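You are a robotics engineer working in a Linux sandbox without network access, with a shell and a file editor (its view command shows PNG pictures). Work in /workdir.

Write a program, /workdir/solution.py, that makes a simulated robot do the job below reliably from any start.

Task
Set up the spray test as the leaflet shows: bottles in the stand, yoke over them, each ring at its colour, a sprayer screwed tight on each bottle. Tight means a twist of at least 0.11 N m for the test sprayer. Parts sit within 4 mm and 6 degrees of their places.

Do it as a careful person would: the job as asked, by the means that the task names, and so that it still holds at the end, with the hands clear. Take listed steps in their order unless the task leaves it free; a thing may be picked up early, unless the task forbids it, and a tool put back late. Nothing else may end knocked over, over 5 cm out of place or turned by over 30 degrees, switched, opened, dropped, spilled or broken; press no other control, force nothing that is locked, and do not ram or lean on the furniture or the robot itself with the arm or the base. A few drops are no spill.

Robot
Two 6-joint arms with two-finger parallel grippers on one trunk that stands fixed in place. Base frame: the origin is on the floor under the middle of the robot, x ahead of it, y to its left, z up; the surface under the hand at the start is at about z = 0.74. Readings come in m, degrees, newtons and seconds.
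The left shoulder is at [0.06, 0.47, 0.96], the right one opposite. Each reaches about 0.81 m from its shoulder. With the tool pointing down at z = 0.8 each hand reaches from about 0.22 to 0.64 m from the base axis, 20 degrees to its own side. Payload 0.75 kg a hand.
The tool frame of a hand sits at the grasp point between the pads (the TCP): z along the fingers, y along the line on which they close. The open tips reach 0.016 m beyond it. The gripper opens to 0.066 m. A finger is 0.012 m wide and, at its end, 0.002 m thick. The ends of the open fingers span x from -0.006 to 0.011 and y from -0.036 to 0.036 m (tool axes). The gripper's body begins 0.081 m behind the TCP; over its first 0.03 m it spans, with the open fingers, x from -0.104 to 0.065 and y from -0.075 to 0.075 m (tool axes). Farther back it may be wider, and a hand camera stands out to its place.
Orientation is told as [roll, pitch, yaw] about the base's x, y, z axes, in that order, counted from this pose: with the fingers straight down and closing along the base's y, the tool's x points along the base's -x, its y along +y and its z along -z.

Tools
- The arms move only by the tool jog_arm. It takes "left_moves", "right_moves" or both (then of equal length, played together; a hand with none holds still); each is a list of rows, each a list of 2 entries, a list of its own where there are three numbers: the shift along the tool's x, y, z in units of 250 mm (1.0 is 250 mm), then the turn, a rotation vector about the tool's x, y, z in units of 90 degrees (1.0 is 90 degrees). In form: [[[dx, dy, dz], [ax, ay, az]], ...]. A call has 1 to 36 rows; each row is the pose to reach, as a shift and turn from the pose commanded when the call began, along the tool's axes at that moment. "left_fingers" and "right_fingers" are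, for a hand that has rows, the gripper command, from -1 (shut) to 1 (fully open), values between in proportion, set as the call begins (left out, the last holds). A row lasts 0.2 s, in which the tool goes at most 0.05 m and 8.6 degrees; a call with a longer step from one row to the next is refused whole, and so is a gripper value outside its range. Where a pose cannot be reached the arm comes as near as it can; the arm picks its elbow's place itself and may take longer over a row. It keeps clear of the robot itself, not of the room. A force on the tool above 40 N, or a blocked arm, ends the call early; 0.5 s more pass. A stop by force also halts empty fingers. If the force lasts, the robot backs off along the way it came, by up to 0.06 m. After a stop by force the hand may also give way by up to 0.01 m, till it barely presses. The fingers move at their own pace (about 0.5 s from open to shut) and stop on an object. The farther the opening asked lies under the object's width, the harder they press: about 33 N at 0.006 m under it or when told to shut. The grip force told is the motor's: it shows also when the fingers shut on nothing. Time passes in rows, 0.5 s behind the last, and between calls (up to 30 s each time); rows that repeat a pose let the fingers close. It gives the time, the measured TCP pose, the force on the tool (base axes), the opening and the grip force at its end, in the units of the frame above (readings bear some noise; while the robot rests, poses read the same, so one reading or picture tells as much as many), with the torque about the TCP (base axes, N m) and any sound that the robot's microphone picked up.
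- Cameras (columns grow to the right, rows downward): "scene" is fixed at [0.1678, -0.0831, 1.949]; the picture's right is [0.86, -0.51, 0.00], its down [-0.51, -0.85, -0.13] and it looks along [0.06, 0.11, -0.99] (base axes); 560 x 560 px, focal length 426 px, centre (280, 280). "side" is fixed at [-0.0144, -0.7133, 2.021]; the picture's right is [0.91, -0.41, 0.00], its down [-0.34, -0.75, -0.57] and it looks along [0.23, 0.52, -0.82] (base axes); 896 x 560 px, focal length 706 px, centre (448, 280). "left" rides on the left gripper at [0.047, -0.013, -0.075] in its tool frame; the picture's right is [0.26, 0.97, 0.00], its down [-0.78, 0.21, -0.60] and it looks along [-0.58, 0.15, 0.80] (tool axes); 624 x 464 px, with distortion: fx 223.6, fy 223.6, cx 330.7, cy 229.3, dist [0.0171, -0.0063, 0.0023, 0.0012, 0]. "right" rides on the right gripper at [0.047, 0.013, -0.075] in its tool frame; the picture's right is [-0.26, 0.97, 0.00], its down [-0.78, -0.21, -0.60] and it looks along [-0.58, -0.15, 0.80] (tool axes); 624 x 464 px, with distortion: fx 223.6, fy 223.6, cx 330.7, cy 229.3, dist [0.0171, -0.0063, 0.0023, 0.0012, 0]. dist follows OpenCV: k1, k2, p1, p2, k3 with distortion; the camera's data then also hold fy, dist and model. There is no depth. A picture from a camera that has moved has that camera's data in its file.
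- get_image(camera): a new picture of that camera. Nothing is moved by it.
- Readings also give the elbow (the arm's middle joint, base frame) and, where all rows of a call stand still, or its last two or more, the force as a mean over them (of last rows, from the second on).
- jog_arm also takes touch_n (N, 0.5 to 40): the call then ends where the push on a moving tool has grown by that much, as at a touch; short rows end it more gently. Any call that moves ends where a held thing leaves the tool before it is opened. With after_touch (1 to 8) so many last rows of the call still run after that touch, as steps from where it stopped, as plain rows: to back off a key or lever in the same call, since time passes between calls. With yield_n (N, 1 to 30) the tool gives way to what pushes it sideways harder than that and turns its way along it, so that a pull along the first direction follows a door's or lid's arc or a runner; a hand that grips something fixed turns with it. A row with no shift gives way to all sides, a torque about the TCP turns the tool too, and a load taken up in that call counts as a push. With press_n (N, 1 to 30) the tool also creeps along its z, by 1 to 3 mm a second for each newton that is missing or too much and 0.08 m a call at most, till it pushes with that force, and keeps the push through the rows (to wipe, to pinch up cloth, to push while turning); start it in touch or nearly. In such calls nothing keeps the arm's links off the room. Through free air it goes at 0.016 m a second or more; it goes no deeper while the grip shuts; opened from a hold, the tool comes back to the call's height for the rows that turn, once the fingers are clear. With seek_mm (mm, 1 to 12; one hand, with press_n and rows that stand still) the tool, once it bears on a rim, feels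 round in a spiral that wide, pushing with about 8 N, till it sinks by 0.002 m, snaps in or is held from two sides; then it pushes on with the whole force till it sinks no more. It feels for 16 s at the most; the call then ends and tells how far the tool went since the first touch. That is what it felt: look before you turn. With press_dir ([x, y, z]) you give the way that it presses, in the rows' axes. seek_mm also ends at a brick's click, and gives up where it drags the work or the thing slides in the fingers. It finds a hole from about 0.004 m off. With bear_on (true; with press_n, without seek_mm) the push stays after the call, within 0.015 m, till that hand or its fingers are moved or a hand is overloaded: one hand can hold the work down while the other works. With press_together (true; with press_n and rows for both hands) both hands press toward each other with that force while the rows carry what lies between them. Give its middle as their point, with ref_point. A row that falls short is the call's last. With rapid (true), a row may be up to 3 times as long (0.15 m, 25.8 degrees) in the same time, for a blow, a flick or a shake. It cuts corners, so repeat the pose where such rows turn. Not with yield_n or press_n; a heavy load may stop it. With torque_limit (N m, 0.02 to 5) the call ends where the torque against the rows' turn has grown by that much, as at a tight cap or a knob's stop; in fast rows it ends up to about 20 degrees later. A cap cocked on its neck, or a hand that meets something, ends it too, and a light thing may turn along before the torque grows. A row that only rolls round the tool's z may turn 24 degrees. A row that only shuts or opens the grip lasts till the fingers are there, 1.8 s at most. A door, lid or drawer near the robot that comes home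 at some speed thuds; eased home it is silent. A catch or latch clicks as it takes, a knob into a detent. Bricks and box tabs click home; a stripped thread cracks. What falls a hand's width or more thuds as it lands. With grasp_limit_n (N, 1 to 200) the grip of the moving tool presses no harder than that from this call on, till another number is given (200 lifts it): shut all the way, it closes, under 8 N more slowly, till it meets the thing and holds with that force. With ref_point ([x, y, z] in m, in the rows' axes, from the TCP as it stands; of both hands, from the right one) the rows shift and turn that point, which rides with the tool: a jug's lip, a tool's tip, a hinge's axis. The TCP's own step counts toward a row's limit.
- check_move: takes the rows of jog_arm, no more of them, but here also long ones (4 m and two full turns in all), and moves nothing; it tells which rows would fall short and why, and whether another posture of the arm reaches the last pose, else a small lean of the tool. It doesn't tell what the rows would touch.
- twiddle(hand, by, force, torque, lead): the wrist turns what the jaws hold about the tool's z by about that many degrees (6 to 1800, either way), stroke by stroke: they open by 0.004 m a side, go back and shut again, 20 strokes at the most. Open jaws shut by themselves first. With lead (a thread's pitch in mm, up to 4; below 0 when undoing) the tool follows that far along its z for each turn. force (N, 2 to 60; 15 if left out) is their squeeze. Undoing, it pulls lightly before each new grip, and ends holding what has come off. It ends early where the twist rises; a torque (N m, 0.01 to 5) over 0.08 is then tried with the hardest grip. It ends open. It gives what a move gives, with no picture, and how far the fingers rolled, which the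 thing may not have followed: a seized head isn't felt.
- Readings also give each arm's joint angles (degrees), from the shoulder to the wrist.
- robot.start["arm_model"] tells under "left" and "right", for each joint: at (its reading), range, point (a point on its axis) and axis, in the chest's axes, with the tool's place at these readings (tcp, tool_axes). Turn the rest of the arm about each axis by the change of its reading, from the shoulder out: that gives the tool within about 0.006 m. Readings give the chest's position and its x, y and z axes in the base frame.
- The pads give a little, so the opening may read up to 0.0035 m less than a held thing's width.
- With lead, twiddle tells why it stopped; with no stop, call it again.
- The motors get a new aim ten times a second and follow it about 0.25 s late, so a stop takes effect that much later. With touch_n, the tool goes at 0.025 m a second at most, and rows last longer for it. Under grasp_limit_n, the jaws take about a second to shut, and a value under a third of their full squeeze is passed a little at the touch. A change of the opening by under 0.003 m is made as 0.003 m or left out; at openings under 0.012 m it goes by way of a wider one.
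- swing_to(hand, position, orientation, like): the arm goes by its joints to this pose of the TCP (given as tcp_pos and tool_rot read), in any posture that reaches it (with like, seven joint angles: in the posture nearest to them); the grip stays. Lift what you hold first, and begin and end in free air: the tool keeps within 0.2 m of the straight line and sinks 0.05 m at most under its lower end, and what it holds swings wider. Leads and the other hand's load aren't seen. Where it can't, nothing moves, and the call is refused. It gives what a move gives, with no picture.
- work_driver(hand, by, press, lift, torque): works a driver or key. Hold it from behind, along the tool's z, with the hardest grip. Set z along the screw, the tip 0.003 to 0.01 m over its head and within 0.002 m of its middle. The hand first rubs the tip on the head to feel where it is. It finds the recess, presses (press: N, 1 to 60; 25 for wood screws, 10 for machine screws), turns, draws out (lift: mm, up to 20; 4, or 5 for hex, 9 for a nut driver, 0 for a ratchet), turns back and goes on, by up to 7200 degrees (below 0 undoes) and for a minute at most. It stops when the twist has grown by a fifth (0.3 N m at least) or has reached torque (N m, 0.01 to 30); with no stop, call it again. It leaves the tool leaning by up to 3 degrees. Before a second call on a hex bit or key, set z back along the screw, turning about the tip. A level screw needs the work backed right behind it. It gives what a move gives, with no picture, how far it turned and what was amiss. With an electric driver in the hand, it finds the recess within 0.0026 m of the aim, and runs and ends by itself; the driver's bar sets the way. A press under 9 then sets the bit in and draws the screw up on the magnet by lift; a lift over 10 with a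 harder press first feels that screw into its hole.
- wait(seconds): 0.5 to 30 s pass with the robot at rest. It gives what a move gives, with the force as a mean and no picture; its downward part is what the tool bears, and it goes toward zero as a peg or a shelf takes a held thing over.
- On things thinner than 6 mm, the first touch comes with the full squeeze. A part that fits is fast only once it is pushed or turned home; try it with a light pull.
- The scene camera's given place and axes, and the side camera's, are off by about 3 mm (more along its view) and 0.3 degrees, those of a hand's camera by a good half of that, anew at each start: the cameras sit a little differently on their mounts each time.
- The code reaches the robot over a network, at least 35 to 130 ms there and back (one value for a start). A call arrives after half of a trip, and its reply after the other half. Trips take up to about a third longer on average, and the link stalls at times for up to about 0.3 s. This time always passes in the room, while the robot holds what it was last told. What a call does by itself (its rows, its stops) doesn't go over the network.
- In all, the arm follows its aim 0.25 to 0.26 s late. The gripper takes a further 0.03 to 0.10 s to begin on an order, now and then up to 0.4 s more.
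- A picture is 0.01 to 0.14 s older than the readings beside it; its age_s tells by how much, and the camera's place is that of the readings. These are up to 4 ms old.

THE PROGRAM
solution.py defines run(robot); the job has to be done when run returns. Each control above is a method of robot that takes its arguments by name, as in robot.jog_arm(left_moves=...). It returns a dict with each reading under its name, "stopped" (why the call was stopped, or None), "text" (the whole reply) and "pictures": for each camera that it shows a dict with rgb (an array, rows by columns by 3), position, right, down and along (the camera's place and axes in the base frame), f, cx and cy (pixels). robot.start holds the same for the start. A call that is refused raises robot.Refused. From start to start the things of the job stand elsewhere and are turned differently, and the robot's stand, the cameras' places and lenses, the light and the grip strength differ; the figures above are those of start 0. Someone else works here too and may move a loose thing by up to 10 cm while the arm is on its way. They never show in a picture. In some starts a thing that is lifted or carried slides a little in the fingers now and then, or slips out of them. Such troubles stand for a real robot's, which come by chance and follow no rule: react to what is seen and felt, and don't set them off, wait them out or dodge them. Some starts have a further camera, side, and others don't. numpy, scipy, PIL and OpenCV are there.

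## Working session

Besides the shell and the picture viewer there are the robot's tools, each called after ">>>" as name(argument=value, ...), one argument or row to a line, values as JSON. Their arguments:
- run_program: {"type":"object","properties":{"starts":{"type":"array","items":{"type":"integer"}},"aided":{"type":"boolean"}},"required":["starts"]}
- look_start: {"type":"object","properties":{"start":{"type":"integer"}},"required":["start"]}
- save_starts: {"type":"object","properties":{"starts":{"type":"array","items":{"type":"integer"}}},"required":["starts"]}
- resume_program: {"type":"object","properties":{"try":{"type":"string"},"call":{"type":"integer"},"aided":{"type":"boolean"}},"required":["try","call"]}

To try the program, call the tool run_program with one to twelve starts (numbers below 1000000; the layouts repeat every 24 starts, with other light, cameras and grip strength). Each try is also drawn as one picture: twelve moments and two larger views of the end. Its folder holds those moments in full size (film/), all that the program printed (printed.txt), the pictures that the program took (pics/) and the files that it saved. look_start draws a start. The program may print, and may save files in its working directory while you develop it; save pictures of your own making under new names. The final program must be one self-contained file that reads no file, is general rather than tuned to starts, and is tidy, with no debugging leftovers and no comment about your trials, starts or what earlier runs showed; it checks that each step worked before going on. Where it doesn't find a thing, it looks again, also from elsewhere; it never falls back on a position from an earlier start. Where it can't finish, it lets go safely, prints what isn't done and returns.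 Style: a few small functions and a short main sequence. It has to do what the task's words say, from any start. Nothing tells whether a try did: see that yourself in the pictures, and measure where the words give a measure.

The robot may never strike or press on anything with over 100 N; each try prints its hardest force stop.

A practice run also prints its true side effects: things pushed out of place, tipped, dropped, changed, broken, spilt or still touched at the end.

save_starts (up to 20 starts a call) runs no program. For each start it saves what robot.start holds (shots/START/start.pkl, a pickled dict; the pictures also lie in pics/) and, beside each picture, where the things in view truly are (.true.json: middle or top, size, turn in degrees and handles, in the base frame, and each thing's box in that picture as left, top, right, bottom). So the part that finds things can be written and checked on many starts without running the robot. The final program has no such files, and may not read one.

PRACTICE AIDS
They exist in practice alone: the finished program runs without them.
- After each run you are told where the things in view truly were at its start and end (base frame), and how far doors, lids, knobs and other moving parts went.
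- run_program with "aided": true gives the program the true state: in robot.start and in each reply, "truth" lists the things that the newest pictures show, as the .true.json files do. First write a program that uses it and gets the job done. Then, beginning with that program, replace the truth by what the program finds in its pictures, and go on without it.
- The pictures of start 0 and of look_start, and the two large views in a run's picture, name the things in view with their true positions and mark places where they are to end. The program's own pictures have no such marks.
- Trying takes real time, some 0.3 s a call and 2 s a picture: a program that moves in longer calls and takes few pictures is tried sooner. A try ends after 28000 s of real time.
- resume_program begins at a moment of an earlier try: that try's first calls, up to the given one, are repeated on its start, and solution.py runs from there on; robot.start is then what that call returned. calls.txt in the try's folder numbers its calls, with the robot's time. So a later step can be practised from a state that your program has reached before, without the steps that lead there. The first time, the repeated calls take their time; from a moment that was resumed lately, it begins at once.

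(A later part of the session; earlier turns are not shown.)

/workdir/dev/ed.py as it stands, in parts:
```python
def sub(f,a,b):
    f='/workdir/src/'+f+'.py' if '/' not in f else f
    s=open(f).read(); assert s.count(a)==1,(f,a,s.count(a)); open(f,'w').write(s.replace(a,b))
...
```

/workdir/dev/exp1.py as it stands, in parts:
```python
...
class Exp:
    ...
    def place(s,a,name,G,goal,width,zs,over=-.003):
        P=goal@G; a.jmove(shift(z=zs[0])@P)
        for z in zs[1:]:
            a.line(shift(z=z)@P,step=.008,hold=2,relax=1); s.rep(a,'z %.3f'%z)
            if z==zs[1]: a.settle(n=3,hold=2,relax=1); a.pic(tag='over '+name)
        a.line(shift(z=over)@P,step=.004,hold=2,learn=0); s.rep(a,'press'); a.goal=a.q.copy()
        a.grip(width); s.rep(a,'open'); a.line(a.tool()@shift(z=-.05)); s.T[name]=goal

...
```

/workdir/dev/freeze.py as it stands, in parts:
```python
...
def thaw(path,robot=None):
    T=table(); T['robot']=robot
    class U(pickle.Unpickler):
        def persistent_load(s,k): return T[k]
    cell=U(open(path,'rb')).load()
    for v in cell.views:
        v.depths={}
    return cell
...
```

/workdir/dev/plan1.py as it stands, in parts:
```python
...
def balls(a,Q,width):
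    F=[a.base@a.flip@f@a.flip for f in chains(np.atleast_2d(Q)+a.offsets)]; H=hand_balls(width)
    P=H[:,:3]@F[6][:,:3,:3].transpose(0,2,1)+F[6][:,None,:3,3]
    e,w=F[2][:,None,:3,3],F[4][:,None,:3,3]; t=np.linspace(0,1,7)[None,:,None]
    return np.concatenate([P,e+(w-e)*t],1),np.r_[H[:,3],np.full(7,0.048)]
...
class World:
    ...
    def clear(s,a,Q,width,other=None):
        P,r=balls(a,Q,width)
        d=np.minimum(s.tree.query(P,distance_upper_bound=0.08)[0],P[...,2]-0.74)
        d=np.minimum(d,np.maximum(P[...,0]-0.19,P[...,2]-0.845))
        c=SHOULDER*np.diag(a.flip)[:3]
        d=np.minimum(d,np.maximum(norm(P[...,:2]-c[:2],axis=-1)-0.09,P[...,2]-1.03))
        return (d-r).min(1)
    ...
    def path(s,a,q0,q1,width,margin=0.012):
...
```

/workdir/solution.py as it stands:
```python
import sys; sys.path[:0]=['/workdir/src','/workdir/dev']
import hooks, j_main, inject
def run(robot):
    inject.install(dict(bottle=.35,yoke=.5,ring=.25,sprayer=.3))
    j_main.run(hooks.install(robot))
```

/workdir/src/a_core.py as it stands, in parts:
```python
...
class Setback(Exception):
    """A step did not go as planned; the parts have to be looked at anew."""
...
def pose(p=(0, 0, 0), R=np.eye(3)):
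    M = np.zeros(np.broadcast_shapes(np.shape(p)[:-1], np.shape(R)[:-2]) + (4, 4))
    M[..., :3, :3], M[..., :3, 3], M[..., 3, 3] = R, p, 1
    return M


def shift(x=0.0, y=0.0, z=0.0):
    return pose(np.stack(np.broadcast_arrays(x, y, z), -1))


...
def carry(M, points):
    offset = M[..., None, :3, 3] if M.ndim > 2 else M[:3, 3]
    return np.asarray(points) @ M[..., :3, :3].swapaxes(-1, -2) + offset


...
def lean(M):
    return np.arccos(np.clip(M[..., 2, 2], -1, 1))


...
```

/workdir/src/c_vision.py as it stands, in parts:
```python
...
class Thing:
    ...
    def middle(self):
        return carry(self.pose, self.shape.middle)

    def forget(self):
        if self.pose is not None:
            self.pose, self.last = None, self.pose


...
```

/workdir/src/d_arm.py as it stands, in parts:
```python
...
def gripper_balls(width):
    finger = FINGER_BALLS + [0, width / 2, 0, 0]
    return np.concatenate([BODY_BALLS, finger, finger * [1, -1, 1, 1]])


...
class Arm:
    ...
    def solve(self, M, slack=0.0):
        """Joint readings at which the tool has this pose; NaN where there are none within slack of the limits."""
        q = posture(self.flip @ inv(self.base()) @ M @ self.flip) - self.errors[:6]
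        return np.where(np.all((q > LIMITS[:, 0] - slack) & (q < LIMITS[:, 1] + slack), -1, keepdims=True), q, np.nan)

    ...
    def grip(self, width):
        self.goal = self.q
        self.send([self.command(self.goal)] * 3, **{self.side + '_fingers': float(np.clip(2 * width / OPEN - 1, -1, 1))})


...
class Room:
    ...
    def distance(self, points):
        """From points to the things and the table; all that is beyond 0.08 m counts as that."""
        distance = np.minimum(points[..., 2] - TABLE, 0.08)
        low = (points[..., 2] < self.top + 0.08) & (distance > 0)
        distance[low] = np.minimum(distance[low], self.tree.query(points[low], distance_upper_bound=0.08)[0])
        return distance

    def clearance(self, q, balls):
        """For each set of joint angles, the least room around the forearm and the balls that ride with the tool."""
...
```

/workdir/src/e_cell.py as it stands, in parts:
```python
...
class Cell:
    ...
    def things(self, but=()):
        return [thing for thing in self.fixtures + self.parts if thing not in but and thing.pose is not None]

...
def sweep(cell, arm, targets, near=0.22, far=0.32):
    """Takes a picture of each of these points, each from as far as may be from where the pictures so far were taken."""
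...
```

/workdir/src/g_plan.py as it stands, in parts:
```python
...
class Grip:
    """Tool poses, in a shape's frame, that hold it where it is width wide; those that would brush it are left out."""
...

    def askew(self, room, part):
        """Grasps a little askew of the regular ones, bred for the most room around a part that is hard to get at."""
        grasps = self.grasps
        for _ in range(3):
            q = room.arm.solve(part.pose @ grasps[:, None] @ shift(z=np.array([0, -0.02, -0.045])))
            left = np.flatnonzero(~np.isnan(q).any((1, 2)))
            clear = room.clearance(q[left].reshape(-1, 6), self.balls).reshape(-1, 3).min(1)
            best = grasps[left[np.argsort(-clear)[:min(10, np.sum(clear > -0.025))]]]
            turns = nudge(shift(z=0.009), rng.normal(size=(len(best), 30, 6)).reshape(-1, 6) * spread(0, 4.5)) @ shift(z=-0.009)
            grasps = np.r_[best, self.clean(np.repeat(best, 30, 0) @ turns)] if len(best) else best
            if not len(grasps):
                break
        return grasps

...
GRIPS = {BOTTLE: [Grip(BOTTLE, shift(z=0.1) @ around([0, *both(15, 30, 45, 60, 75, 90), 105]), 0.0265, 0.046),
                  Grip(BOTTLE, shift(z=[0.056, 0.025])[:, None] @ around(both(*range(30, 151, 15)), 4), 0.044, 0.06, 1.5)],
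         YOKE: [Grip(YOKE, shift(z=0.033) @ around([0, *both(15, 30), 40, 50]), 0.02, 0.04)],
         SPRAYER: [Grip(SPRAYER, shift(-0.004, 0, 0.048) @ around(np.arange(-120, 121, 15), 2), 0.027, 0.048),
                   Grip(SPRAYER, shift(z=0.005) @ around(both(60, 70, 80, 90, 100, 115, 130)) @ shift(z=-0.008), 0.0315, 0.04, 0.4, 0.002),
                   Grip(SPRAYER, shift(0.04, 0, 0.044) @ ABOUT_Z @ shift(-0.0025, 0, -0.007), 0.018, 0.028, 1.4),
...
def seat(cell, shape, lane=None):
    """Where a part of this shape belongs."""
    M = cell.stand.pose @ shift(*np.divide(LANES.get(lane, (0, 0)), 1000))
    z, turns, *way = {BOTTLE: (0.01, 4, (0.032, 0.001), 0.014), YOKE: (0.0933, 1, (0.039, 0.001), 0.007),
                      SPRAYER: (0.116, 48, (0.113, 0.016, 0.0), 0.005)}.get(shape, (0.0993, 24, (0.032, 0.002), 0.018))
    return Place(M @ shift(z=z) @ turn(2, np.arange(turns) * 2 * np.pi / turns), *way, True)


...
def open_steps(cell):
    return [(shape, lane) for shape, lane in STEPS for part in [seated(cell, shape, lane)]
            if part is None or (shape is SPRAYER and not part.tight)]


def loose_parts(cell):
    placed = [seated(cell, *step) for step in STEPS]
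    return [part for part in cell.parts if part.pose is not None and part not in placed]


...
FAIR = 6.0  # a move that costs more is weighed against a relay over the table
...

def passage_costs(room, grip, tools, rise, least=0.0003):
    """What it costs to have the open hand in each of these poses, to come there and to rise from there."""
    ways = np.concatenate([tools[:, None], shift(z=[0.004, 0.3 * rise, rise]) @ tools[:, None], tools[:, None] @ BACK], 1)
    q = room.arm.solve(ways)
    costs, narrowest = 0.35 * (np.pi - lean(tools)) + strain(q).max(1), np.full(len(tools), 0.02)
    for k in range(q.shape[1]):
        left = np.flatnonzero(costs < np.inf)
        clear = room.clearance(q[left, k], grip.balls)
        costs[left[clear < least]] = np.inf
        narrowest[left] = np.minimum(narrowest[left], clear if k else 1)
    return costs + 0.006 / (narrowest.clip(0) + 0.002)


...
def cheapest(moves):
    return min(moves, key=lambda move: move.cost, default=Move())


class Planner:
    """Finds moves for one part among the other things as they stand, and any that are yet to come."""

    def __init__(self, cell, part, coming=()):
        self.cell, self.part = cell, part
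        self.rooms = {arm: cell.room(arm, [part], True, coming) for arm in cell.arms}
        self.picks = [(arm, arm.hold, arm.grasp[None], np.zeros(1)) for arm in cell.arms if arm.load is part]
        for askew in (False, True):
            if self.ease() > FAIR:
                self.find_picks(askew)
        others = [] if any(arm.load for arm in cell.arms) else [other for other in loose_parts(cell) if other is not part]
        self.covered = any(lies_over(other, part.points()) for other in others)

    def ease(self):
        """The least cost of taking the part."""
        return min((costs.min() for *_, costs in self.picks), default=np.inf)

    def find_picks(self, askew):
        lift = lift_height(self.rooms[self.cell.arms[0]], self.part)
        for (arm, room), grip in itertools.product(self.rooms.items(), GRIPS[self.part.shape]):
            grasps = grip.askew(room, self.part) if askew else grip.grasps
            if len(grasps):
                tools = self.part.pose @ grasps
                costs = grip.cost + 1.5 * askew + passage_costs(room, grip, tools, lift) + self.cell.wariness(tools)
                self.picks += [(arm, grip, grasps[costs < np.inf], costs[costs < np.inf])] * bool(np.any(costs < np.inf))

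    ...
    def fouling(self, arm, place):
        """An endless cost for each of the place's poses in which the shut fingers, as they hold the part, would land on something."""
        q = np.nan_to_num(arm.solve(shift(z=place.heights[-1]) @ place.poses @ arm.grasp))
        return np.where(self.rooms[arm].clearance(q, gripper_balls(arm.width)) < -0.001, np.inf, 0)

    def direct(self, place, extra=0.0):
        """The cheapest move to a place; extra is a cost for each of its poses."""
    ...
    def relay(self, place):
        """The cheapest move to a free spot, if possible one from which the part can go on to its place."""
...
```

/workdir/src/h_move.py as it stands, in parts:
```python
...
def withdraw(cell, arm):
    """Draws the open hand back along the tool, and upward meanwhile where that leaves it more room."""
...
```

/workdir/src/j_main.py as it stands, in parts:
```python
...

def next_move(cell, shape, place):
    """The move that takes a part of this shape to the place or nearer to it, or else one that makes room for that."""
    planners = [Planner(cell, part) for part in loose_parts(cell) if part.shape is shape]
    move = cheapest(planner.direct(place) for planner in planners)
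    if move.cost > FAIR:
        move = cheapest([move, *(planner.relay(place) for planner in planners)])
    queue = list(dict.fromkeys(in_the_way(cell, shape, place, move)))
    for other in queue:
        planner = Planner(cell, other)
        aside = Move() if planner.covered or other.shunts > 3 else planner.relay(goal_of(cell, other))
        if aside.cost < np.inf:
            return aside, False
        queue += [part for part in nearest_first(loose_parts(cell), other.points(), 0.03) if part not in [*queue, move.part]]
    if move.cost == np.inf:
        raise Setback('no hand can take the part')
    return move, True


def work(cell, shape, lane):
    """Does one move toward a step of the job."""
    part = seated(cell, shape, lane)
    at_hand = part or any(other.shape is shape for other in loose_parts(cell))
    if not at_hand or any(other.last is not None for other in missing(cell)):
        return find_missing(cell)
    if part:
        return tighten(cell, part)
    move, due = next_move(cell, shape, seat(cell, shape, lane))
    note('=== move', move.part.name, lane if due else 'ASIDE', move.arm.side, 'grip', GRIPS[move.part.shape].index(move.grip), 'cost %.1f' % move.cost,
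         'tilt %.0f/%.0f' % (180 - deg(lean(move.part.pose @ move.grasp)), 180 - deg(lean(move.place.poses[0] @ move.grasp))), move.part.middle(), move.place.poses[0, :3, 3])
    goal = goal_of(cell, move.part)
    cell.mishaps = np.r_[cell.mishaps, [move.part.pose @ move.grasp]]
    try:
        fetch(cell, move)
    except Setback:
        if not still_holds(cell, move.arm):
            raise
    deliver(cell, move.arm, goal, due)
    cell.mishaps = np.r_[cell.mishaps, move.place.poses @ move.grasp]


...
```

```bash
cd /workdir; export OMP_NUM_THREADS=1 OPENBLAS_NUM_THREADS=1; PYTHONPATH=dev python - <<'E'
from ed import *
g='src/g_plan.py'
sub(g,"""        q = np.nan_to_num(arm.solve(shift(z=place.heights[-1]) @ place.poses @ arm.grasp))
        return np.where(self.rooms[arm].clearance(q, gripper_balls(arm.width)) < -0.001, np.inf, 0)
""","""        ways = np.nan_to_num(arm.solve(shift(z=[0.005, 0.01, 0.015])[:, None] @ place.poses @ arm.grasp))
        room = np.min([self.rooms[arm].clearance(q, gripper_balls(arm.width)) for q in ways], 0)
        return np.where(room < -0.0002, np.inf, 0)
""")
E
cat dev/drops.py; cat > tmp/t45.py <<'E'
import sys,builtins; sys.path[:0]=['/workdir/src','/workdir/dev']
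builtins.note=builtins.show=builtins.judge=lambda *a:None
from j_main import *
from freeze import thaw
np.set_printoptions(precision=2,suppress=True,linewidth=160)
for f in ('031_start35_212','031_start39_375'):
    cell=thaw('tmp/fz_%s.pkl'%f); shape,lane=open_steps(cell)[0]
    for p in loose_parts(cell):
        if p.shape is shape:
            print(f,p.name,p.middle()*1000,p.pose[:3,2],'stand',cell.stand.pose[:3,3]*1000,'ease',Planner(cell,p).ease())
            old=GRIPS[shape]
            for extra in (0.01,0.007,0.005):
                GRIPS[shape]=[Grip(g.shape,g.grasps,g.width,g.width+extra,g.cost,0.001) for g in old]
                print(extra,[len(g.grasps) for g in GRIPS[shape]],Planner(cell,p).ease())
            GRIPS[shape]=old
E
python tmp/t45.py
```

```text
"""planning-only test of drops: drops.py seed0 seed1 [kind]"""
import sys; sys.path[:0]=['/workdir/dev']
from sim import *
import sim
COM={BOTTLE:(0,0,.045),YOKE:(0,0,.004),SPRAYER:(0,0,.035)}
def settle(cell,part,xy,R):
    H=np.full((600,800),TABLE); P=np.concatenate([t.points() for t in cell.things([part])])
    ix=lambda p:tuple(np.moveaxis((p[...,:2]*500+[0,400]).clip(0,[599,799]).astype(int),-1,0))
    np.maximum.at(H,ix(P),P[:,2]); H=cv2.dilate(H,np.ones((2,2))); H=cv2.morphologyEx(H,cv2.MORPH_CLOSE,np.ones((3,3))); H[:90]=.83
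    c=np.array(COM.get(part.shape,(0,0,.005))); pts=np.r_[part.shape.corners,part.shape.points[::4]]-c
    M=pose([*xy,0])@turn(2,R.uniform(-np.pi,np.pi))@(SIDEWAYS@turn(2,np.pi*R.integers(2)) if part.shape in(BOTTLE,SPRAYER) else pose())
    if part.shape is YOKE: M=pose([*xy,0])@turn(2,heading(part.pose)+R.normal()*.2)
    def z(M): p=carry(M,pts); return (H[ix(p)]-p[...,2]).max(-1)
    for k in range(60):
        T=nudge(np.repeat(M[None],30,0),R.normal(size=(30,6))*spread((1,1,0),(2,2,1))*(1-k/70)); T[0]=M; h=z(T)+.3*norm(T[:,:2,3]-M[:2,3],axis=1); M=T[h.argmin()]
    return shift(z=z(M[None])[0])@M@pose(-c)
def trial(seed,kind):
    R=np.random.default_rng(seed); s=int(R.integers(24)); cell=setup(s)
    n={'b':R.integers(4),'y':4,'r':5+R.integers(4),'s':9+R.integers(4)}[kind]
    for shape,lane in STEPS[:n]:
        ps=[p for p in loose_parts(cell) if p.shape is shape]; p=ps[R.integers(len(ps))]; P=seat(cell,shape,lane).poses; p.pose=P[R.integers(len(P))]; p.tight=True
    shape,lane=STEPS[n]; ps=[p for p in loose_parts(cell) if p.shape is shape]; p=ps[R.integers(len(ps))]
    t=R.random()**1.5; xy=p.middle()[:2]*(1-t)+t*seat(cell,shape,lane).poses[0,:2,3]+R.normal(size=2)*.025; xy[0]=max(xy[0],.23)
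    p.pose=settle(cell,p,xy,R); rel=(p.middle()-cell.stand.pose[:3,3])*1000
    print('seed',seed,'step',n,p.name,'rel',rel.round(),'lean %.0f'%deg(lean(p.pose)),'yaw %.0f'%deg(np.arctan2(p.pose[1,2],p.pose[0,2])),end=' : ')
    last={'b':4,'y':5,'r':n+1,'s':13}[kind]; steps=j_main.STEPS; o=j_main.open_steps
    j_main.open_steps=sim.open_steps=lambda c:[x for x in o(c) if x in STEPS[:last]]
    return cell,s,o
if __name__=='__main__':
    for seed in range(int(sys.argv[1]),int(sys.argv[2])):
        f0=j_main.fetch; cell,s,o=trial(seed,sys.argv[3]); j_main.MOST_SETBACKS=3; play(s,cell=cell); j_main.open_steps=sim.open_steps=o
031_start35_212 bottle [503.92  39.14 768.19] [-0.07 -1.    0.  ] stand [389.3  123.46 739.82] ease inf
0.01 [336, 140] inf
0.007 [336, 140] inf
0.005 [336, 140] inf
031_start39_375 green ring [323.2  -83.89 758.1 ] [ 0.58 -0.81  0.  ] stand [390.28  80.83 739.86] ease inf
0.01 [192] inf
0.007 [192] inf
0.005 [192] 3.073984515595276
```

```bash
cd /workdir; export OMP_NUM_THREADS=1 OPENBLAS_NUM_THREADS=1; cat > tmp/t46.py <<'E'
import sys,builtins; sys.path[:0]=['/workdir/src','/workdir/dev']
builtins.note=builtins.show=builtins.judge=lambda *a:None
from j_main import *
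from freeze import thaw
np.set_printoptions(precision=2,suppress=True,linewidth=160)
cell=thaw('tmp/fz_031_start35_212.pkl'); p=[p for p in loose_parts(cell) if p.shape is BOTTLE][0]; print(p.pose); print([(t.name,t.middle()*1000) for t in cell.things()])
for arm in cell.arms:
  room=cell.room(arm,[p],True)
  for g in GRIPS[BOTTLE]:
    T=p.pose@g.grasps; q=arm.solve(T); k=np.flatnonzero(~np.isnan(q[:,0])); 
    if not len(k): print(arm.side,'none'); continue
    c=room.clearance(q[k],g.balls); o=np.argsort(-c)[:4]
    for i in k[o]:
        B=carry(T[i],g.balls[:,:3]); d=room.distance(B)-g.balls[:,3]; j=d.argmin()
        print(arm.side,g.width,'tilt %.0f'%(180-deg(lean(T[i]))),'clear %.1f'%(d[j]*1000),'ball',g.balls[j]*1000,'at',B[j]*1000)
E
python tmp/t46.py; ls runs/031_start35/*.png
```

```text
[[ 0.88  0.47 -0.07  0.51]
 [-0.06 -0.03 -1.    0.1 ]
 [-0.47  0.88  0.    0.77]
 [ 0.    0.    0.    1.  ]]
[('', array([389.36, 123.56, 792.82])), ('rack', array([ 419.6 , -181.41,  796.4 ])), ('', array([615.44,  66.34, 872.5 ])), ('yoke', array([560.17, 449.92, 759.49])), ('bottle', array([503.92,  39.14, 768.19])), ('bottle', array([443.34, 177.63, 806.65])), ('bottle', array([443.42,  69.63, 806.87])), ('bottle', array([335.42,  69.55, 806.99])), ('sprayer', array([ 456.57, -357.55,  758.12])), ('sprayer', array([ 542.71, -242.67,  757.79])), ('sprayer', array([412.78, -97.39, 837.21])), ('sprayer', array([ 412.95, -153.51,  837.33])), ('blue ring', array([ 281.75, -264.94,  745.18])), ('red ring', array([264.68, -23.73, 745.08])), ('green ring', array([ 325.72, -366.43,  745.14])), ('yellow ring', array([ 267.61, -148.54,  745.03]))]
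left 0.0265 tilt 23 clear -4.5 ball [  8.7 -35.7 -25.    9.3] at [461.53  13.9  778.76]
left 0.0265 tilt 35 clear -15.6 ball [  48.   -8. -105.   20.] at [452.09  73.65 839.18]
left 0.0265 tilt 49 clear -17.2 ball [-14. -60. -93.  19.] at [392.66  14.33 788.01]
left 0.0265 tilt 62 clear -17.8 ball [   5.    0. -118.   26.] at [397.3    8.63 823.59]
left 0.044 tilt 63 clear -18.2 ball [ -80.   12. -118.   22.] at [389.78  32.56 841.89]
left 0.044 tilt 63 clear -19.2 ball [ -97.   12. -120.   22.] at [428.99 201.55 799.31]
left 0.044 tilt 71 clear -18.4 ball [   0.    0. -145.   28.] at [420.62 148.86 815.66]
left 0.044 tilt 71 clear -18.4 ball [   0.    0. -145.   28.] at [420.62 148.86 815.66]
right 0.0265 tilt 22 clear -2.0 ball [  6.9 -26.9   5.    3.1] at [528.2  -11.   770.02]
right 0.0265 tilt 22 clear -8.9 ball [ -97.  -12. -120.   22.] at [ 454.39 -125.2   852.27]
right 0.0265 tilt 30 clear -11.6 ball [-14.  60. -93.  19.] at [554.12 -65.8  844.38]
right 0.0265 tilt 30 clear -12.0 ball [ 12. -60. -93.  19.] at [554.2  -64.06 845.37]
right 0.044 tilt 66 clear -18.0 ball [-14.  40. -93.  19.] at [405.78  12.44 773.97]
right 0.044 tilt 66 clear -18.2 ball [ 12. -60. -93.  19.] at [397.2   11.2  755.83]
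right 0.044 tilt 70 clear -17.5 ball [-14. -60. -93.  19.] at [423.66   0.75 741.52]
right 0.044 tilt 70 clear -18.9 ball [ -55.    0. -122.   20.] at [392.53  31.65 826.83]
runs/031_start35/film.png
```

```bash
cd /workdir; export OMP_NUM_THREADS=1 OPENBLAS_NUM_THREADS=1; PYTHONPATH=dev python - <<'E'
from ed import *
g,j='src/g_plan.py','src/j_main.py'
sub(g,'''    def askew(self, room, part):''','''    def snug(self):
        """The same grip with the fingers opened no wider than need be."""
        return Grip(self.shape, self.grasps, self.width, self.width + 0.006, self.cost, 0.002)

    def askew(self, room, part):''')
sub(g,'''    """Finds moves for one part among the other things as they stand, and any that are yet to come."""

    def __init__(self, cell, part, coming=()):''','''    """Finds moves for one part among the other things as they stand, and any that are yet to come.
    For a part that is hemmed in, snug grips may be allowed, in which the hand grazes what is beside it."""

    def __init__(self, cell, part, coming=(), snug=False):''')
sub(g,'''        for askew in (False, True):
            if self.ease() > FAIR:
                self.find_picks(askew)
''','''        for askew in (False, True):
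            if self.ease() > FAIR:
                self.find_picks([grip.snug() if snug else grip for grip in GRIPS[part.shape]], askew, -0.004 if snug else 0.0003)
''')
sub(g,"def find_picks(self, askew):","def find_picks(self, grips, askew, least):")
sub(g,"itertools.product(self.rooms.items(), GRIPS[self.part.shape]):","itertools.product(self.rooms.items(), grips):")
sub(g,"passage_costs(room, grip, tools, lift) +","passage_costs(room, grip, tools, lift, least) +")
sub(g,"def passage_costs(room, grip, tools, rise, least=0.0003):","def passage_costs(room, grip, tools, rise, least):")
sub(g,"""        costs[left[clear < least]] = np.inf
""","""        costs[left] += np.where(clear < least, np.inf, -300 * clear.clip(None, 0))
""")
sub(j,'''def next_move(cell, shape, place):
    """The move that takes a part of this shape to the place or nearer to it, or else one that makes room for that."""
    planners = [Planner(cell, part) for part in loose_parts(cell) if part.shape is shape]
    move = cheapest(planner.direct(place) for planner in planners)
    if move.cost > FAIR:
        move = cheapest([move, *(planner.relay(place) for planner in planners)])
    queue''','''def best_move(cell, parts, place, snug=False):
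    """The cheapest move that takes one of these parts to the place, or to a spot on the way there."""
    planners = [Planner(cell, part, snug=snug) for part in parts]
    move = cheapest(planner.direct(place) for planner in planners)
    return move if move.cost <= FAIR else cheapest([move, *(planner.relay(place) for planner in planners)])


def next_move(cell, shape, place):
    """The move that takes a part of this shape toward the place, or else one that makes room for that; and which of the two it is."""
    parts = [part for part in loose_parts(cell) if part.shape is shape]
    move = best_move(cell, parts, place)
    queue''')
sub(j,'''    if move.cost == np.inf:
        raise Setback('no hand can take the part')
''','''    if move.cost == np.inf:
        move = best_move(cell, parts, place, True)
    if move.cost == np.inf:
        parts[0].forget()
        raise Setback(f'no hand can take the {parts[0].name}')
''')
sub(j,"'grip', GRIPS[move.part.shape].index(move.grip),","'grip', [g.width for g in GRIPS[move.part.shape]].index(move.grip.width) + 10 * (move.grip not in GRIPS[move.part.shape]),")
E
cat > tmp/t45.py <<'E'
import sys,builtins; sys.path[:0]=['/workdir/src','/workdir/dev']
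builtins.note=builtins.show=builtins.judge=lambda *a:None
from j_main import *
from freeze import thaw
np.set_printoptions(precision=2,suppress=True,linewidth=160)
for f in ('031_start35_212','031_start39_375'):
    cell=thaw('tmp/fz_%s.pkl'%f); shape,lane=open_steps(cell)[0]
    for k in range(2):
        m=best_move(cell,[p for p in loose_parts(cell) if p.shape is shape],seat(cell,shape,lane),True)
        print(f,m.cost,m.arm and (m.arm.side,m.grip.width,180-deg(lean(m.part.pose@m.grasp)),m.place.poses[0,:3,3]))
E
python tmp/t45.py; (python dev/drops.py 0 40 b > tmp/db.txt 2>&1 &) ; python dev/drops.py 0 70 r > tmp/dr.txt 2>&1; grep -c ok tmp/db.txt tmp/dr.txt; grep -E "FAIL|1[0-4]:|Error" tmp/db.txt tmp/dr.txt | cut -c1-250
```

```text
031_start35_212 9.57927272466296 ('right', 0.0265, np.float64(18.54825021430844), array([0.34, 0.18, 0.75]))
031_start35_212 8.490525751152799 ('right', 0.0265, np.float64(17.381131652279947), array([0.34, 0.18, 0.75]))
031_start39_375 5.372516681854398 ('right', 0.037, np.float64(51.146074836011934), array([0.34, 0.13, 0.84]))
031_start39_375 5.411327786778533 ('right', 0.037, np.float64(51.43305155167997), array([0.34, 0.13, 0.84]))
tmp/db.txt:16
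tmp/dr.txt:67
tmp/dr.txt:seed 35 step 8 yellow ring rel [-108.  -63.    6.] lean 4 yaw 179 : 2 FAIL 6s calls 2  [SETBACK no hand can take the yellow ring] [SETBACK no hand can take the yellow ring] [SETBACK no hand can take the yellow ring]
tmp/dr.txt:seed 53 step 7 green ring rel [ -17. -158.   17.] lean 50 yaw 57 : 18 FAIL 3s calls 2  [SETBACK no hand can take the green ring] [SETBACK no hand can take the green ring] [SETBACK no hand can take the green ring]
tmp/dr.txt:seed 60 step 6 red ring rel [ 93. -61.  97.] lean 43 yaw 1 : 4 FAIL 13s calls 26  !Sr4:9.8~ [setback no clear way for the right arm]~ [SETBACK no hand can take the red ring] [SETBACK no hand can take the red ring] [SETBACK no hand can take
```

```bash
cd /workdir; export OMP_NUM_THREADS=1 OPENBLAS_NUM_THREADS=1; python dev/drops.py 0 24 s > tmp/ds.txt 2>&1; wc -l tmp/db.txt tmp/ds.txt;  grep -E "FAIL|[a-zA-Z]1[0-4]:|Error|LOOP" tmp/db.txt tmp/ds.txt | cut -c1-250
```

```text
  40 tmp/db.txt
  24 tmp/ds.txt
  64 total
tmp/ds.txt:seed 2 step 10 sprayer rel [  82. -113.   24.] lean 92 yaw -116 : 20 ok 10s calls 158  Sr:1.1@r32 Sr2:3.9@l16 Sr11:11.7@r8
```

```bash
cd /workdir; cp dev/stub.py solution.py; cat solution.py
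export OMP_NUM_THREADS=1; python dev/build.py tmp/sol_032.py; python -c "import sys; sys.path.insert(0,'tmp'); import sol_032"; wc -l tmp/sol_032.py
```

```text
import sys; sys.path[:0]=['/workdir/src','/workdir/dev']
import hooks, j_main
def run(robot):
    j_main.run(hooks.install(robot))
1950 lines; over 140 wide: 1
1950 tmp/sol_032.py
```

>>> run_program(
  starts=[130,131,133,135,126,141,138,140,137,143],
)

```text
start 130: the program ran to its end; ended at 1318 s after 613 calls; force stops 0; side effects: none; picture: runs/032_start130/film.png
truly, at the start (base frame, m): neck yoke middle [0.445, 0.425, 0.76], turned -81.0 degrees; square test bottle middle [0.298, 0.53, 0.797], turned -72.0 degrees; blue lane ring middle [0.26, -0.285, 0.745], turned -62.0 degrees; square test bottle middle [0.281, 0.442, 0.797], turned -64.0 degrees; red lane ring middle [0.31, -0.09, 0.745], turned -56.0 degrees; square test bottle middle [0.326, 0.254, 0.797], turned -89.0 degrees; green lane ring middle [0.343, -0.403, 0.745], turned -148.0 degrees; square test bottle middle [0.257, 0.246, 0.797], turned -158.0 degrees; yellow lane ring middle [0.304, -0.188, 0.745], turned -77.0 degrees; test sprayer middle [0.498, -0.166, 0.757], turned 65.0 degrees; test sprayer middle [0.413, -0.197, 0.837], turned -90.0 degrees; test sprayer middle [0.413, -0.253, 0.837], turned -90.0 degrees; test sprayer middle [0.494, -0.348, 0.757], turned -111.0 degrees; leaflet middle [0.669, 0.08, 0.873], turned -90.0 degrees
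truly, at the end (base frame, m): neck yoke middle [0.391, 0.08, 0.853], turned -90.0 degrees; square test bottle middle [0.336, 0.134, 0.807], turned 177.0 degrees; blue lane ring middle [0.445, 0.134, 0.844], turned -129.0 degrees; square test bottle middle [0.336, 0.026, 0.807], turned -92.0 degrees; red lane ring middle [0.445, 0.026, 0.844], turned -10.0 degrees; square test bottle middle [0.444, 0.026, 0.807], turned -2.0 degrees; green lane ring middle [0.336, 0.134, 0.844], turned 140.0 degrees; square test bottle middle [0.444, 0.134, 0.807], turned 178.0 degrees; yellow lane ring middle [0.337, 0.026, 0.844], turned 51.0 degrees; test sprayer middle [0.439, 0.129, 0.837], turned -46.0 degrees; test sprayer middle [0.438, 0.03, 0.837], turned -129.0 degrees; test sprayer middle [0.331, 0.139, 0.837], turned -130.0 degrees; test sprayer middle [0.335, 0.033, 0.837], turned -174.0 degrees
Setback: the blue ring is not where it should be
Setback: the left arm was stopped: stopped in row 5 (left hand): the held thing left the tool; the commanded pose is now the measured one
The spray test is set up.

start 131: the program ran to its end; ended at 1398 s after 649 calls; force stops 0; side effects: none; picture: runs/032_start131/film.png
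truly, at the start (base frame, m): neck yoke middle [0.561, 0.456, 0.76], turned 176.0 degrees; square test bottle middle [0.288, 0.612, 0.797], turned -88.0 degrees; blue lane ring middle [0.282, -0.258, 0.745], turned 52.0 degrees; square test bottle middle [0.344, 0.504, 0.797], turned -121.0 degrees; red lane ring middle [0.265, -0.017, 0.745], turned -154.0 degrees; square test bottle middle [0.265, 0.312, 0.797], turned -66.0 degrees; green lane ring middle [0.326, -0.36, 0.745], turned 71.0 degrees; square test bottle middle [0.352, 0.401, 0.797], turned -12.0 degrees; yellow lane ring middle [0.268, -0.142, 0.745], turned -12.0 degrees; test sprayer middle [0.413, -0.091, 0.837], turned -90.0 degrees; test sprayer middle [0.413, -0.147, 0.837], turned -90.0 degrees; test sprayer middle [0.543, -0.237, 0.757], turned 166.0 degrees; test sprayer middle [0.457, -0.35, 0.757], turned 22.0 degrees; leaflet middle [0.616, 0.074, 0.873], turned -98.0 degrees
truly, at the end (base frame, m): neck yoke middle [0.391, 0.13, 0.853], turned -90.0 degrees; square test bottle middle [0.336, 0.184, 0.807], turned 178.0 degrees; blue lane ring middle [0.444, 0.184, 0.844], turned 164.0 degrees; square test bottle middle [0.336, 0.076, 0.807], turned 178.0 degrees; red lane ring middle [0.445, 0.076, 0.844], turned -147.0 degrees; square test bottle middle [0.444, 0.076, 0.807], turned -92.0 degrees; green lane ring middle [0.254, 0.121, 0.759], turned 76.0 degrees; square test bottle middle [0.444, 0.184, 0.807], turned -1.0 degrees; yellow lane ring middle [0.337, 0.076, 0.844], turned 115.0 degrees; test sprayer middle [0.44, 0.082, 0.837], turned -144.0 degrees; test sprayer middle [0.45, 0.187, 0.837], turned 120.0 degrees; test sprayer middle [0.336, 0.083, 0.837], turned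 179.0 degrees; test sprayer middle [0.343, 0.187, 0.837], turned 110.0 degrees
The spray test is set up.

start 133: the program ran to its end; ended at 1172 s after 543 calls; force stops 0; side effects: none; picture: runs/032_start133/film.png
truly, at the start (base frame, m): neck yoke middle [0.419, 0.298, 0.76], turned 83.0 degrees; square test bottle middle [0.261, 0.484, 0.797], turned -60.0 degrees; blue lane ring middle [0.249, -0.345, 0.745], turned -66.0 degrees; square test bottle middle [0.26, 0.391, 0.797], turned -98.0 degrees; red lane ring middle [0.267, -0.137, 0.745], turned 95.0 degrees; square test bottle middle [0.279, 0.265, 0.797], turned -84.0 degrees; green lane ring middle [0.36, -0.408, 0.745], turned 18.0 degrees; square test bottle middle [0.257, 0.165, 0.797], turned -66.0 degrees; yellow lane ring middle [0.268, -0.264, 0.745], turned 0.0 degrees; test sprayer middle [0.467, -0.107, 0.755], turned 90.0 degrees; test sprayer middle [0.499, -0.199, 0.752], turned 2.0 degrees; test sprayer middle [0.413, -0.303, 0.837], turned -90.0 degrees; test sprayer middle [0.501, -0.352, 0.757], turned -90.0 degrees; leaflet middle [0.716, 0.032, 0.873], turned -100.0 degrees
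truly, at the end (base frame, m): neck yoke middle [0.391, 0.03, 0.853], turned -90.0 degrees; square test bottle middle [0.336, 0.084, 0.807], turned -92.0 degrees; blue lane ring middle [0.444, 0.084, 0.844], turned 83.0 degrees; square test bottle middle [0.336, -0.024, 0.807], turned 177.0 degrees; red lane ring middle [0.444, -0.023, 0.844], turned 35.0 degrees; square test bottle middle [0.444, 0.084, 0.807], turned -92.0 degrees; green lane ring middle [0.336, 0.085, 0.844], turned 95.0 degrees; square test bottle middle [0.444, -0.024, 0.807], turned -92.0 degrees; yellow lane ring middle [0.337, -0.024, 0.844], turned 5.0 degrees; test sprayer middle [0.446, -0.017, 0.837], turned 163.0 degrees; test sprayer middle [0.343, 0.083, 0.837], turned 85.0 degrees; test sprayer middle [0.439, 0.088, 0.837], turned -132.0 degrees; test sprayer middle [0.335, -0.017, 0.837], turned -175.0 degrees
The spray test is set up.

start 135: the program ran to its end; ended at 1203 s after 573 calls; force stops 0; side effects: none; picture: runs/032_start135/film.png
truly, at the start (base frame, m): neck yoke middle [0.451, 0.382, 0.76], turned -81.0 degrees; square test bottle middle [0.278, 0.56, 0.797], turned 11.0 degrees; blue lane ring middle [0.338, -0.179, 0.745], turned -24.0 degrees; square test bottle middle [0.274, 0.352, 0.797], turned -99.0 degrees; red lane ring middle [0.325, -0.096, 0.745], turned -135.0 degrees; square test bottle middle [0.31, 0.282, 0.797], turned -88.0 degrees; green lane ring middle [0.293, -0.277, 0.745], turned 120.0 degrees; square test bottle middle [0.244, 0.265, 0.797], turned -7.0 degrees; yellow lane ring middle [0.255, -0.144, 0.745], turned 28.0 degrees; test sprayer middle [0.437, -0.081, 0.756], turned -75.0 degrees; test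 sprayer middle [0.508, -0.119, 0.752], turned -23.0 degrees; test sprayer middle [0.413, -0.253, 0.837], turned -90.0 degrees; test sprayer middle [0.516, -0.297, 0.757], turned -74.0 degrees; leaflet middle [0.669, 0.08, 0.873], turned -90.0 degrees
truly, at the end (base frame, m): neck yoke middle [0.391, 0.08, 0.853], turned -90.0 degrees; square test bottle middle [0.336, 0.134, 0.807], turned -92.0 degrees; blue lane ring middle [0.445, 0.134, 0.844], turned 95.0 degrees; square test bottle middle [0.336, 0.026, 0.807], turned -92.0 degrees; red lane ring middle [0.445, 0.026, 0.844], turned -115.0 degrees; square test bottle middle [0.444, 0.026, 0.807], turned 178.0 degrees; green lane ring middle [0.337, 0.134, 0.844], turned -120.0 degrees; square test bottle middle [0.444, 0.134, 0.807], turned -2.0 degrees; yellow lane ring middle [0.337, 0.026, 0.844], turned -40.0 degrees; test sprayer middle [0.343, 0.132, 0.837], turned 77.0 degrees; test sprayer middle [0.335, 0.033, 0.837], turned -175.0 degrees; test sprayer middle [0.44, 0.14, 0.837], turned -151.0 degrees; test sprayer middle [0.445, 0.033, 0.837], turned 176.0 degrees
The spray test is set up.

start 126: the program ran to its end; ended at 1205 s after 548 calls; force stops 0; side effects: none; picture: runs/032_start126/film.png
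truly, at the start (base frame, m): neck yoke middle [0.42, 0.31, 0.76], turned -94.0 degrees; square test bottle middle [0.374, 0.501, 0.797], turned 23.0 degrees; blue lane ring middle [0.269, -0.374, 0.745], turned 18.0 degrees; square test bottle middle [0.266, 0.427, 0.797], turned 111.0 degrees; red lane ring middle [0.322, -0.241, 0.745], turned 177.0 degrees; square test bottle middle [0.283, 0.279, 0.797], turned -51.0 degrees; green lane ring middle [0.25, -0.472, 0.745], turned 81.0 degrees; square test bottle middle [0.278, 0.154, 0.797], turned -77.0 degrees; yellow lane ring middle [0.35, -0.368, 0.745], turned 12.0 degrees; test sprayer middle [0.413, -0.241, 0.837], turned -90.0 degrees; test sprayer middle [0.478, -0.282, 0.754], turned 9.0 degrees; test sprayer middle [0.516, -0.383, 0.754], turned 3.0 degrees; test sprayer middle [0.477, -0.499, 0.757], turned -168.0 degrees; leaflet middle [0.714, -0.039, 0.873], turned -97.0 degrees
truly, at the end (base frame, m): neck yoke middle [0.391, -0.02, 0.853], turned -90.0 degrees; square test bottle middle [0.336, -0.074, 0.807], turned -92.0 degrees; blue lane ring middle [0.444, 0.034, 0.844], turned 140.0 degrees; square test bottle middle [0.336, 0.034, 0.807], turned 88.0 degrees; red lane ring middle [0.444, -0.073, 0.844], turned 170.0 degrees; square test bottle middle [0.444, 0.034, 0.807], turned -93.0 degrees; green lane ring middle [0.337, 0.034, 0.844], turned -101.0 degrees; square test bottle middle [0.444, -0.074, 0.807], turned 177.0 degrees; yellow lane ring middle [0.336, -0.073, 0.844], turned 65.0 degrees; test sprayer middle [0.438, 0.038, 0.837], turned -129.0 degrees; test sprayer middle [0.335, -0.067, 0.837], turned -174.0 degrees; test sprayer middle [0.333, 0.04, 0.837], turned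 -153.0 degrees; test sprayer middle [0.443, -0.067, 0.837], turned -175.0 degrees
Setback: the fingers did not shut on the red ring
The spray test is set up.

start 141: the program ran to its end; ended at 1506 s after 698 calls; force stops 0; side effects: none; picture: runs/032_start141/film.png
truly, at the start (base frame, m): neck yoke middle [0.411, 0.435, 0.76], turned -95.0 degrees; square test bottle middle [0.242, 0.614, 0.797], turned 165.0 degrees; blue lane ring middle [0.209, -0.228, 0.745], turned 118.0 degrees; square test bottle middle [0.242, 0.502, 0.797], turned -94.0 degrees; red lane ring middle [0.253, -0.063, 0.745], turned -126.0 degrees; square test bottle middle [0.245, 0.364, 0.797], turned 93.0 degrees; green lane ring middle [0.456, -0.345, 0.745], turned 28.0 degrees; square test bottle middle [0.222, 0.284, 0.797], turned 35.0 degrees; yellow lane ring middle [0.24, -0.146, 0.745], turned 150.0 degrees; test sprayer middle [0.455, -0.071, 0.755], turned -174.0 degrees; test sprayer middle [0.363, -0.147, 0.837], turned -90.0 degrees; test sprayer middle [0.469, -0.19, 0.758], turned -90.0 degrees; test sprayer middle [0.387, -0.303, 0.757], turned 117.0 degrees; leaflet middle [0.619, 0.13, 0.873], turned -90.0 degrees
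truly, at the end (base frame, m): neck yoke middle [0.341, 0.13, 0.853], turned -90.0 degrees; square test bottle middle [0.286, 0.076, 0.807], turned 88.0 degrees; blue lane ring middle [0.394, 0.184, 0.844], turned -175.0 degrees; square test bottle middle [0.286, 0.184, 0.807], turned 178.0 degrees; red lane ring middle [0.395, 0.076, 0.844], turned -72.0 degrees; square test bottle middle [0.394, 0.076, 0.807], turned 88.0 degrees; green lane ring middle [0.287, 0.184, 0.844], turned -39.0 degrees; square test bottle middle [0.394, 0.184, 0.807], turned -2.0 degrees; yellow lane ring middle [0.287, 0.076, 0.844], turned 50.0 degrees; test sprayer middle [0.286, 0.083, 0.837], turned 175.0 degrees; test sprayer middle [0.387, 0.186, 0.837], turned -105.0 degrees; test sprayer middle [0.293, 0.186, 0.837], turned 102.0 degrees; test sprayer middle [0.387, 0.078, 0.837], turned -108.0 degrees
The spray test is set up.

start 138: the program ran to its end; ended at 1538 s after 718 calls; force stops 5, the hardest at 58 N; side effects: none; picture: runs/032_start138/film.png
truly, at the start (base frame, m): neck yoke middle [0.559, 0.356, 0.76], turned -113.0 degrees; square test bottle middle [0.378, 0.495, 0.797], turned -26.0 degrees; blue lane ring middle [0.355, -0.286, 0.745], turned -40.0 degrees; square test bottle middle [0.378, 0.349, 0.797], turned -159.0 degrees; red lane ring middle [0.348, -0.082, 0.745], turned -120.0 degrees; square test bottle middle [0.378, 0.271, 0.797], turned 141.0 degrees; green lane ring middle [0.435, -0.404, 0.745], turned -58.0 degrees; square test bottle middle [0.351, 0.17, 0.797], turned -157.0 degrees; yellow lane ring middle [0.42, -0.22, 0.745], turned -91.0 degrees; test sprayer middle [0.403, -0.079, 0.757], turned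 -21.0 degrees; test sprayer middle [0.416, -0.199, 0.774], turned -36.0 degrees; test sprayer middle [0.513, -0.253, 0.837], turned -90.0 degrees; test sprayer middle [0.453, -0.359, 0.755], turned 175.0 degrees
truly, at the end (base frame, m): neck yoke middle [0.491, 0.08, 0.853], turned -90.0 degrees; square test bottle middle [0.436, 0.134, 0.807], turned -92.0 degrees; blue lane ring middle [0.545, 0.134, 0.844], turned -69.0 degrees; square test bottle middle [0.545, 0.134, 0.807], turned 180.0 degrees; red lane ring middle [0.545, 0.026, 0.844], turned -161.0 degrees; square test bottle middle [0.436, 0.026, 0.807], turned 88.0 degrees; green lane ring middle [0.437, 0.134, 0.844], turned 35.0 degrees; square test bottle middle [0.544, 0.026, 0.807], turned 88.0 degrees; yellow lane ring middle [0.437, 0.026, 0.844], turned 34.0 degrees; test sprayer middle [0.443, 0.136, 0.837], turned 110.0 degrees; test sprayer middle [0.544, 0.127, 0.837], turned -8.0 degrees; test sprayer middle [0.539, 0.031, 0.837], turned -137.0 degrees; test sprayer middle [0.435, 0.033, 0.837], turned -173.0 degrees
Setback: the sprayer cannot be put down
The spray test is set up.

start 140: the program ran to its end; ended at 1307 s after 590 calls; force stops 0; side effects: none; picture: runs/032_start140/film.png
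truly, at the start (base frame, m): neck yoke middle [0.544, 0.307, 0.76], turned -95.0 degrees; square test bottle middle [0.381, 0.439, 0.797], turned 129.0 degrees; blue lane ring middle [0.365, -0.224, 0.745], turned 104.0 degrees; square test bottle middle [0.373, 0.343, 0.797], turned -54.0 degrees; red lane ring middle [0.452, -0.202, 0.745], turned -5.0 degrees; square test bottle middle [0.406, 0.267, 0.797], turned -92.0 degrees; green lane ring middle [0.364, -0.52, 0.745], turned -133.0 degrees; square test bottle middle [0.408, 0.196, 0.797], turned 21.0 degrees; yellow lane ring middle [0.416, -0.305, 0.745], turned 116.0 degrees; test sprayer middle [0.603, -0.249, 0.757], turned 88.0 degrees; test sprayer middle [0.513, -0.297, 0.837], turned -90.0 degrees; test sprayer middle [0.513, -0.353, 0.837], turned -90.0 degrees; test sprayer middle [0.578, -0.411, 0.757], turned -73.0 degrees
truly, at the end (base frame, m): neck yoke middle [0.491, -0.02, 0.853], turned -90.0 degrees; square test bottle middle [0.436, 0.034, 0.807], turned 177.0 degrees; blue lane ring middle [0.544, 0.034, 0.844], turned -164.0 degrees; square test bottle middle [0.436, -0.074, 0.807], turned 88.0 degrees; red lane ring middle [0.544, -0.073, 0.844], turned 4.0 degrees; square test bottle middle [0.544, 0.034, 0.807], turned 88.0 degrees; green lane ring middle [0.436, 0.034, 0.844], turned 35.0 degrees; square test bottle middle [0.544, -0.074, 0.807], turned -91.0 degrees; yellow lane ring middle [0.437, -0.073, 0.844], turned 5.0 degrees; test sprayer middle [0.544, 0.027, 0.837], turned 4.0 degrees; test sprayer middle [0.43, 0.038, 0.837], turned -129.0 degrees; test sprayer middle [0.539, -0.068, 0.837], turned -142.0 degrees; test sprayer middle [0.435, -0.067, 0.837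], turned -175.0 degrees
Setback: the sprayer is not where it should be
The spray test is set up.

start 137: the program ran to its end; ended at 1492 s after 709 calls; force stops 0; side effects: none; picture: runs/032_start137/film.png
truly, at the start (base frame, m): neck yoke middle [0.48, 0.43, 0.76], turned -84.0 degrees; square test bottle middle [0.488, 0.61, 0.797], turned -48.0 degrees; blue lane ring middle [0.347, -0.196, 0.745], turned -177.0 degrees; square test bottle middle [0.337, 0.492, 0.797], turned 65.0 degrees; red lane ring middle [0.3, 0.017, 0.745], turned 23.0 degrees; square test bottle middle [0.328, 0.405, 0.797], turned -94.0 degrees; green lane ring middle [0.322, -0.314, 0.745], turned 152.0 degrees; square test bottle middle [0.312, 0.321, 0.797], turned -160.0 degrees; yellow lane ring middle [0.327, -0.122, 0.745], turned -75.0 degrees; test sprayer middle [0.459, -0.002, 0.812], turned 117.0 degrees; test sprayer middle [0.463, -0.147, 0.837], turned -90.0 degrees; test sprayer middle [0.341, -0.201, 0.769], turned -33.0 degrees; test sprayer middle [0.494, -0.239, 0.765], turned -32.0 degrees; leaflet middle [0.706, 0.189, 0.873], turned -84.0 degrees
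truly, at the end (base frame, m): neck yoke middle [0.441, 0.13, 0.853], turned -90.0 degrees; square test bottle middle [0.494, 0.076, 0.807], turned -2.0 degrees; blue lane ring middle [0.495, 0.184, 0.844], turned -99.0 degrees; square test bottle middle [0.386, 0.076, 0.807], turned -2.0 degrees; red lane ring middle [0.495, 0.076, 0.844], turned 19.0 degrees; square test bottle middle [0.386, 0.184, 0.807], turned -92.0 degrees; green lane ring middle [0.387, 0.184, 0.844], turned 155.0 degrees; square test bottle middle [0.494, 0.184, 0.807], turned 178.0 degrees; yellow lane ring middle [0.387, 0.076, 0.844], turned 55.0 degrees; test sprayer middle [0.492, 0.177, 0.837], turned -17.0 degrees; test sprayer middle [0.49, 0.082, 0.837], turned -151.0 degrees; test sprayer middle [0.393, 0.186, 0.837], turned 103.0 degrees; test sprayer middle [0.385, 0.083, 0.837], turned -174.0 degrees
Setback: the sprayer is not where it should be
The spray test is set up.

start 143: the program ran to its end; ended at 1255 s after 603 calls; force stops 0; side effects: none; picture: runs/032_start143/film.png
truly, at the start (base frame, m): neck yoke middle [0.565, 0.196, 0.76], turned -115.0 degrees; square test bottle middle [0.342, 0.382, 0.797], turned -13.0 degrees; blue lane ring middle [0.355, -0.371, 0.745], turned -105.0 degrees; square test bottle middle [0.323, 0.233, 0.797], turned 179.0 degrees; red lane ring middle [0.341, -0.288, 0.745], turned -62.0 degrees; square test bottle middle [0.317, 0.139, 0.797], turned 99.0 degrees; green lane ring middle [0.389, -0.469, 0.745], turned -94.0 degrees; square test bottle middle [0.299, 0.028, 0.797], turned -1.0 degrees; yellow lane ring middle [0.42, -0.351, 0.745], turned 43.0 degrees; test sprayer middle [0.667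, -0.192, 0.757], turned 110.0 degrees; test sprayer middle [0.618, -0.256, 0.757], turned -46.0 degrees; test sprayer middle [0.611, -0.361, 0.76], turned 158.0 degrees; test sprayer middle [0.572, -0.419, 0.755], turned -33.0 degrees
truly, at the end (base frame, m): neck yoke middle [0.441, -0.07, 0.853], turned -90.0 degrees; square test bottle middle [0.387, -0.016, 0.807], turned -90.0 degrees; blue lane ring middle [0.495, -0.016, 0.844], turned 5.0 degrees; square test bottle middle [0.386, -0.124, 0.807], turned -92.0 degrees; red lane ring middle [0.494, -0.124, 0.844], turned 12.0 degrees; square test bottle middle [0.494, -0.016, 0.807], turned 89.0 degrees; green lane ring middle [0.387, -0.015, 0.844], turned 63.0 degrees; square test bottle middle [0.494, -0.124, 0.807], turned -2.0 degrees; yellow lane ring middle [0.387, -0.124, 0.844], turned 82.0 degrees; test sprayer middle [0.387, -0.117, 0.837], turned 170.0 degrees; test sprayer middle [0.493, -0.117, 0.837], turned -175.0 degrees; test sprayer middle [0.493, -0.023, 0.837], turned -8.0 degrees; test sprayer middle [0.393, -0.018, 0.837], turned 68.0 degrees
The spray test is set up.
```

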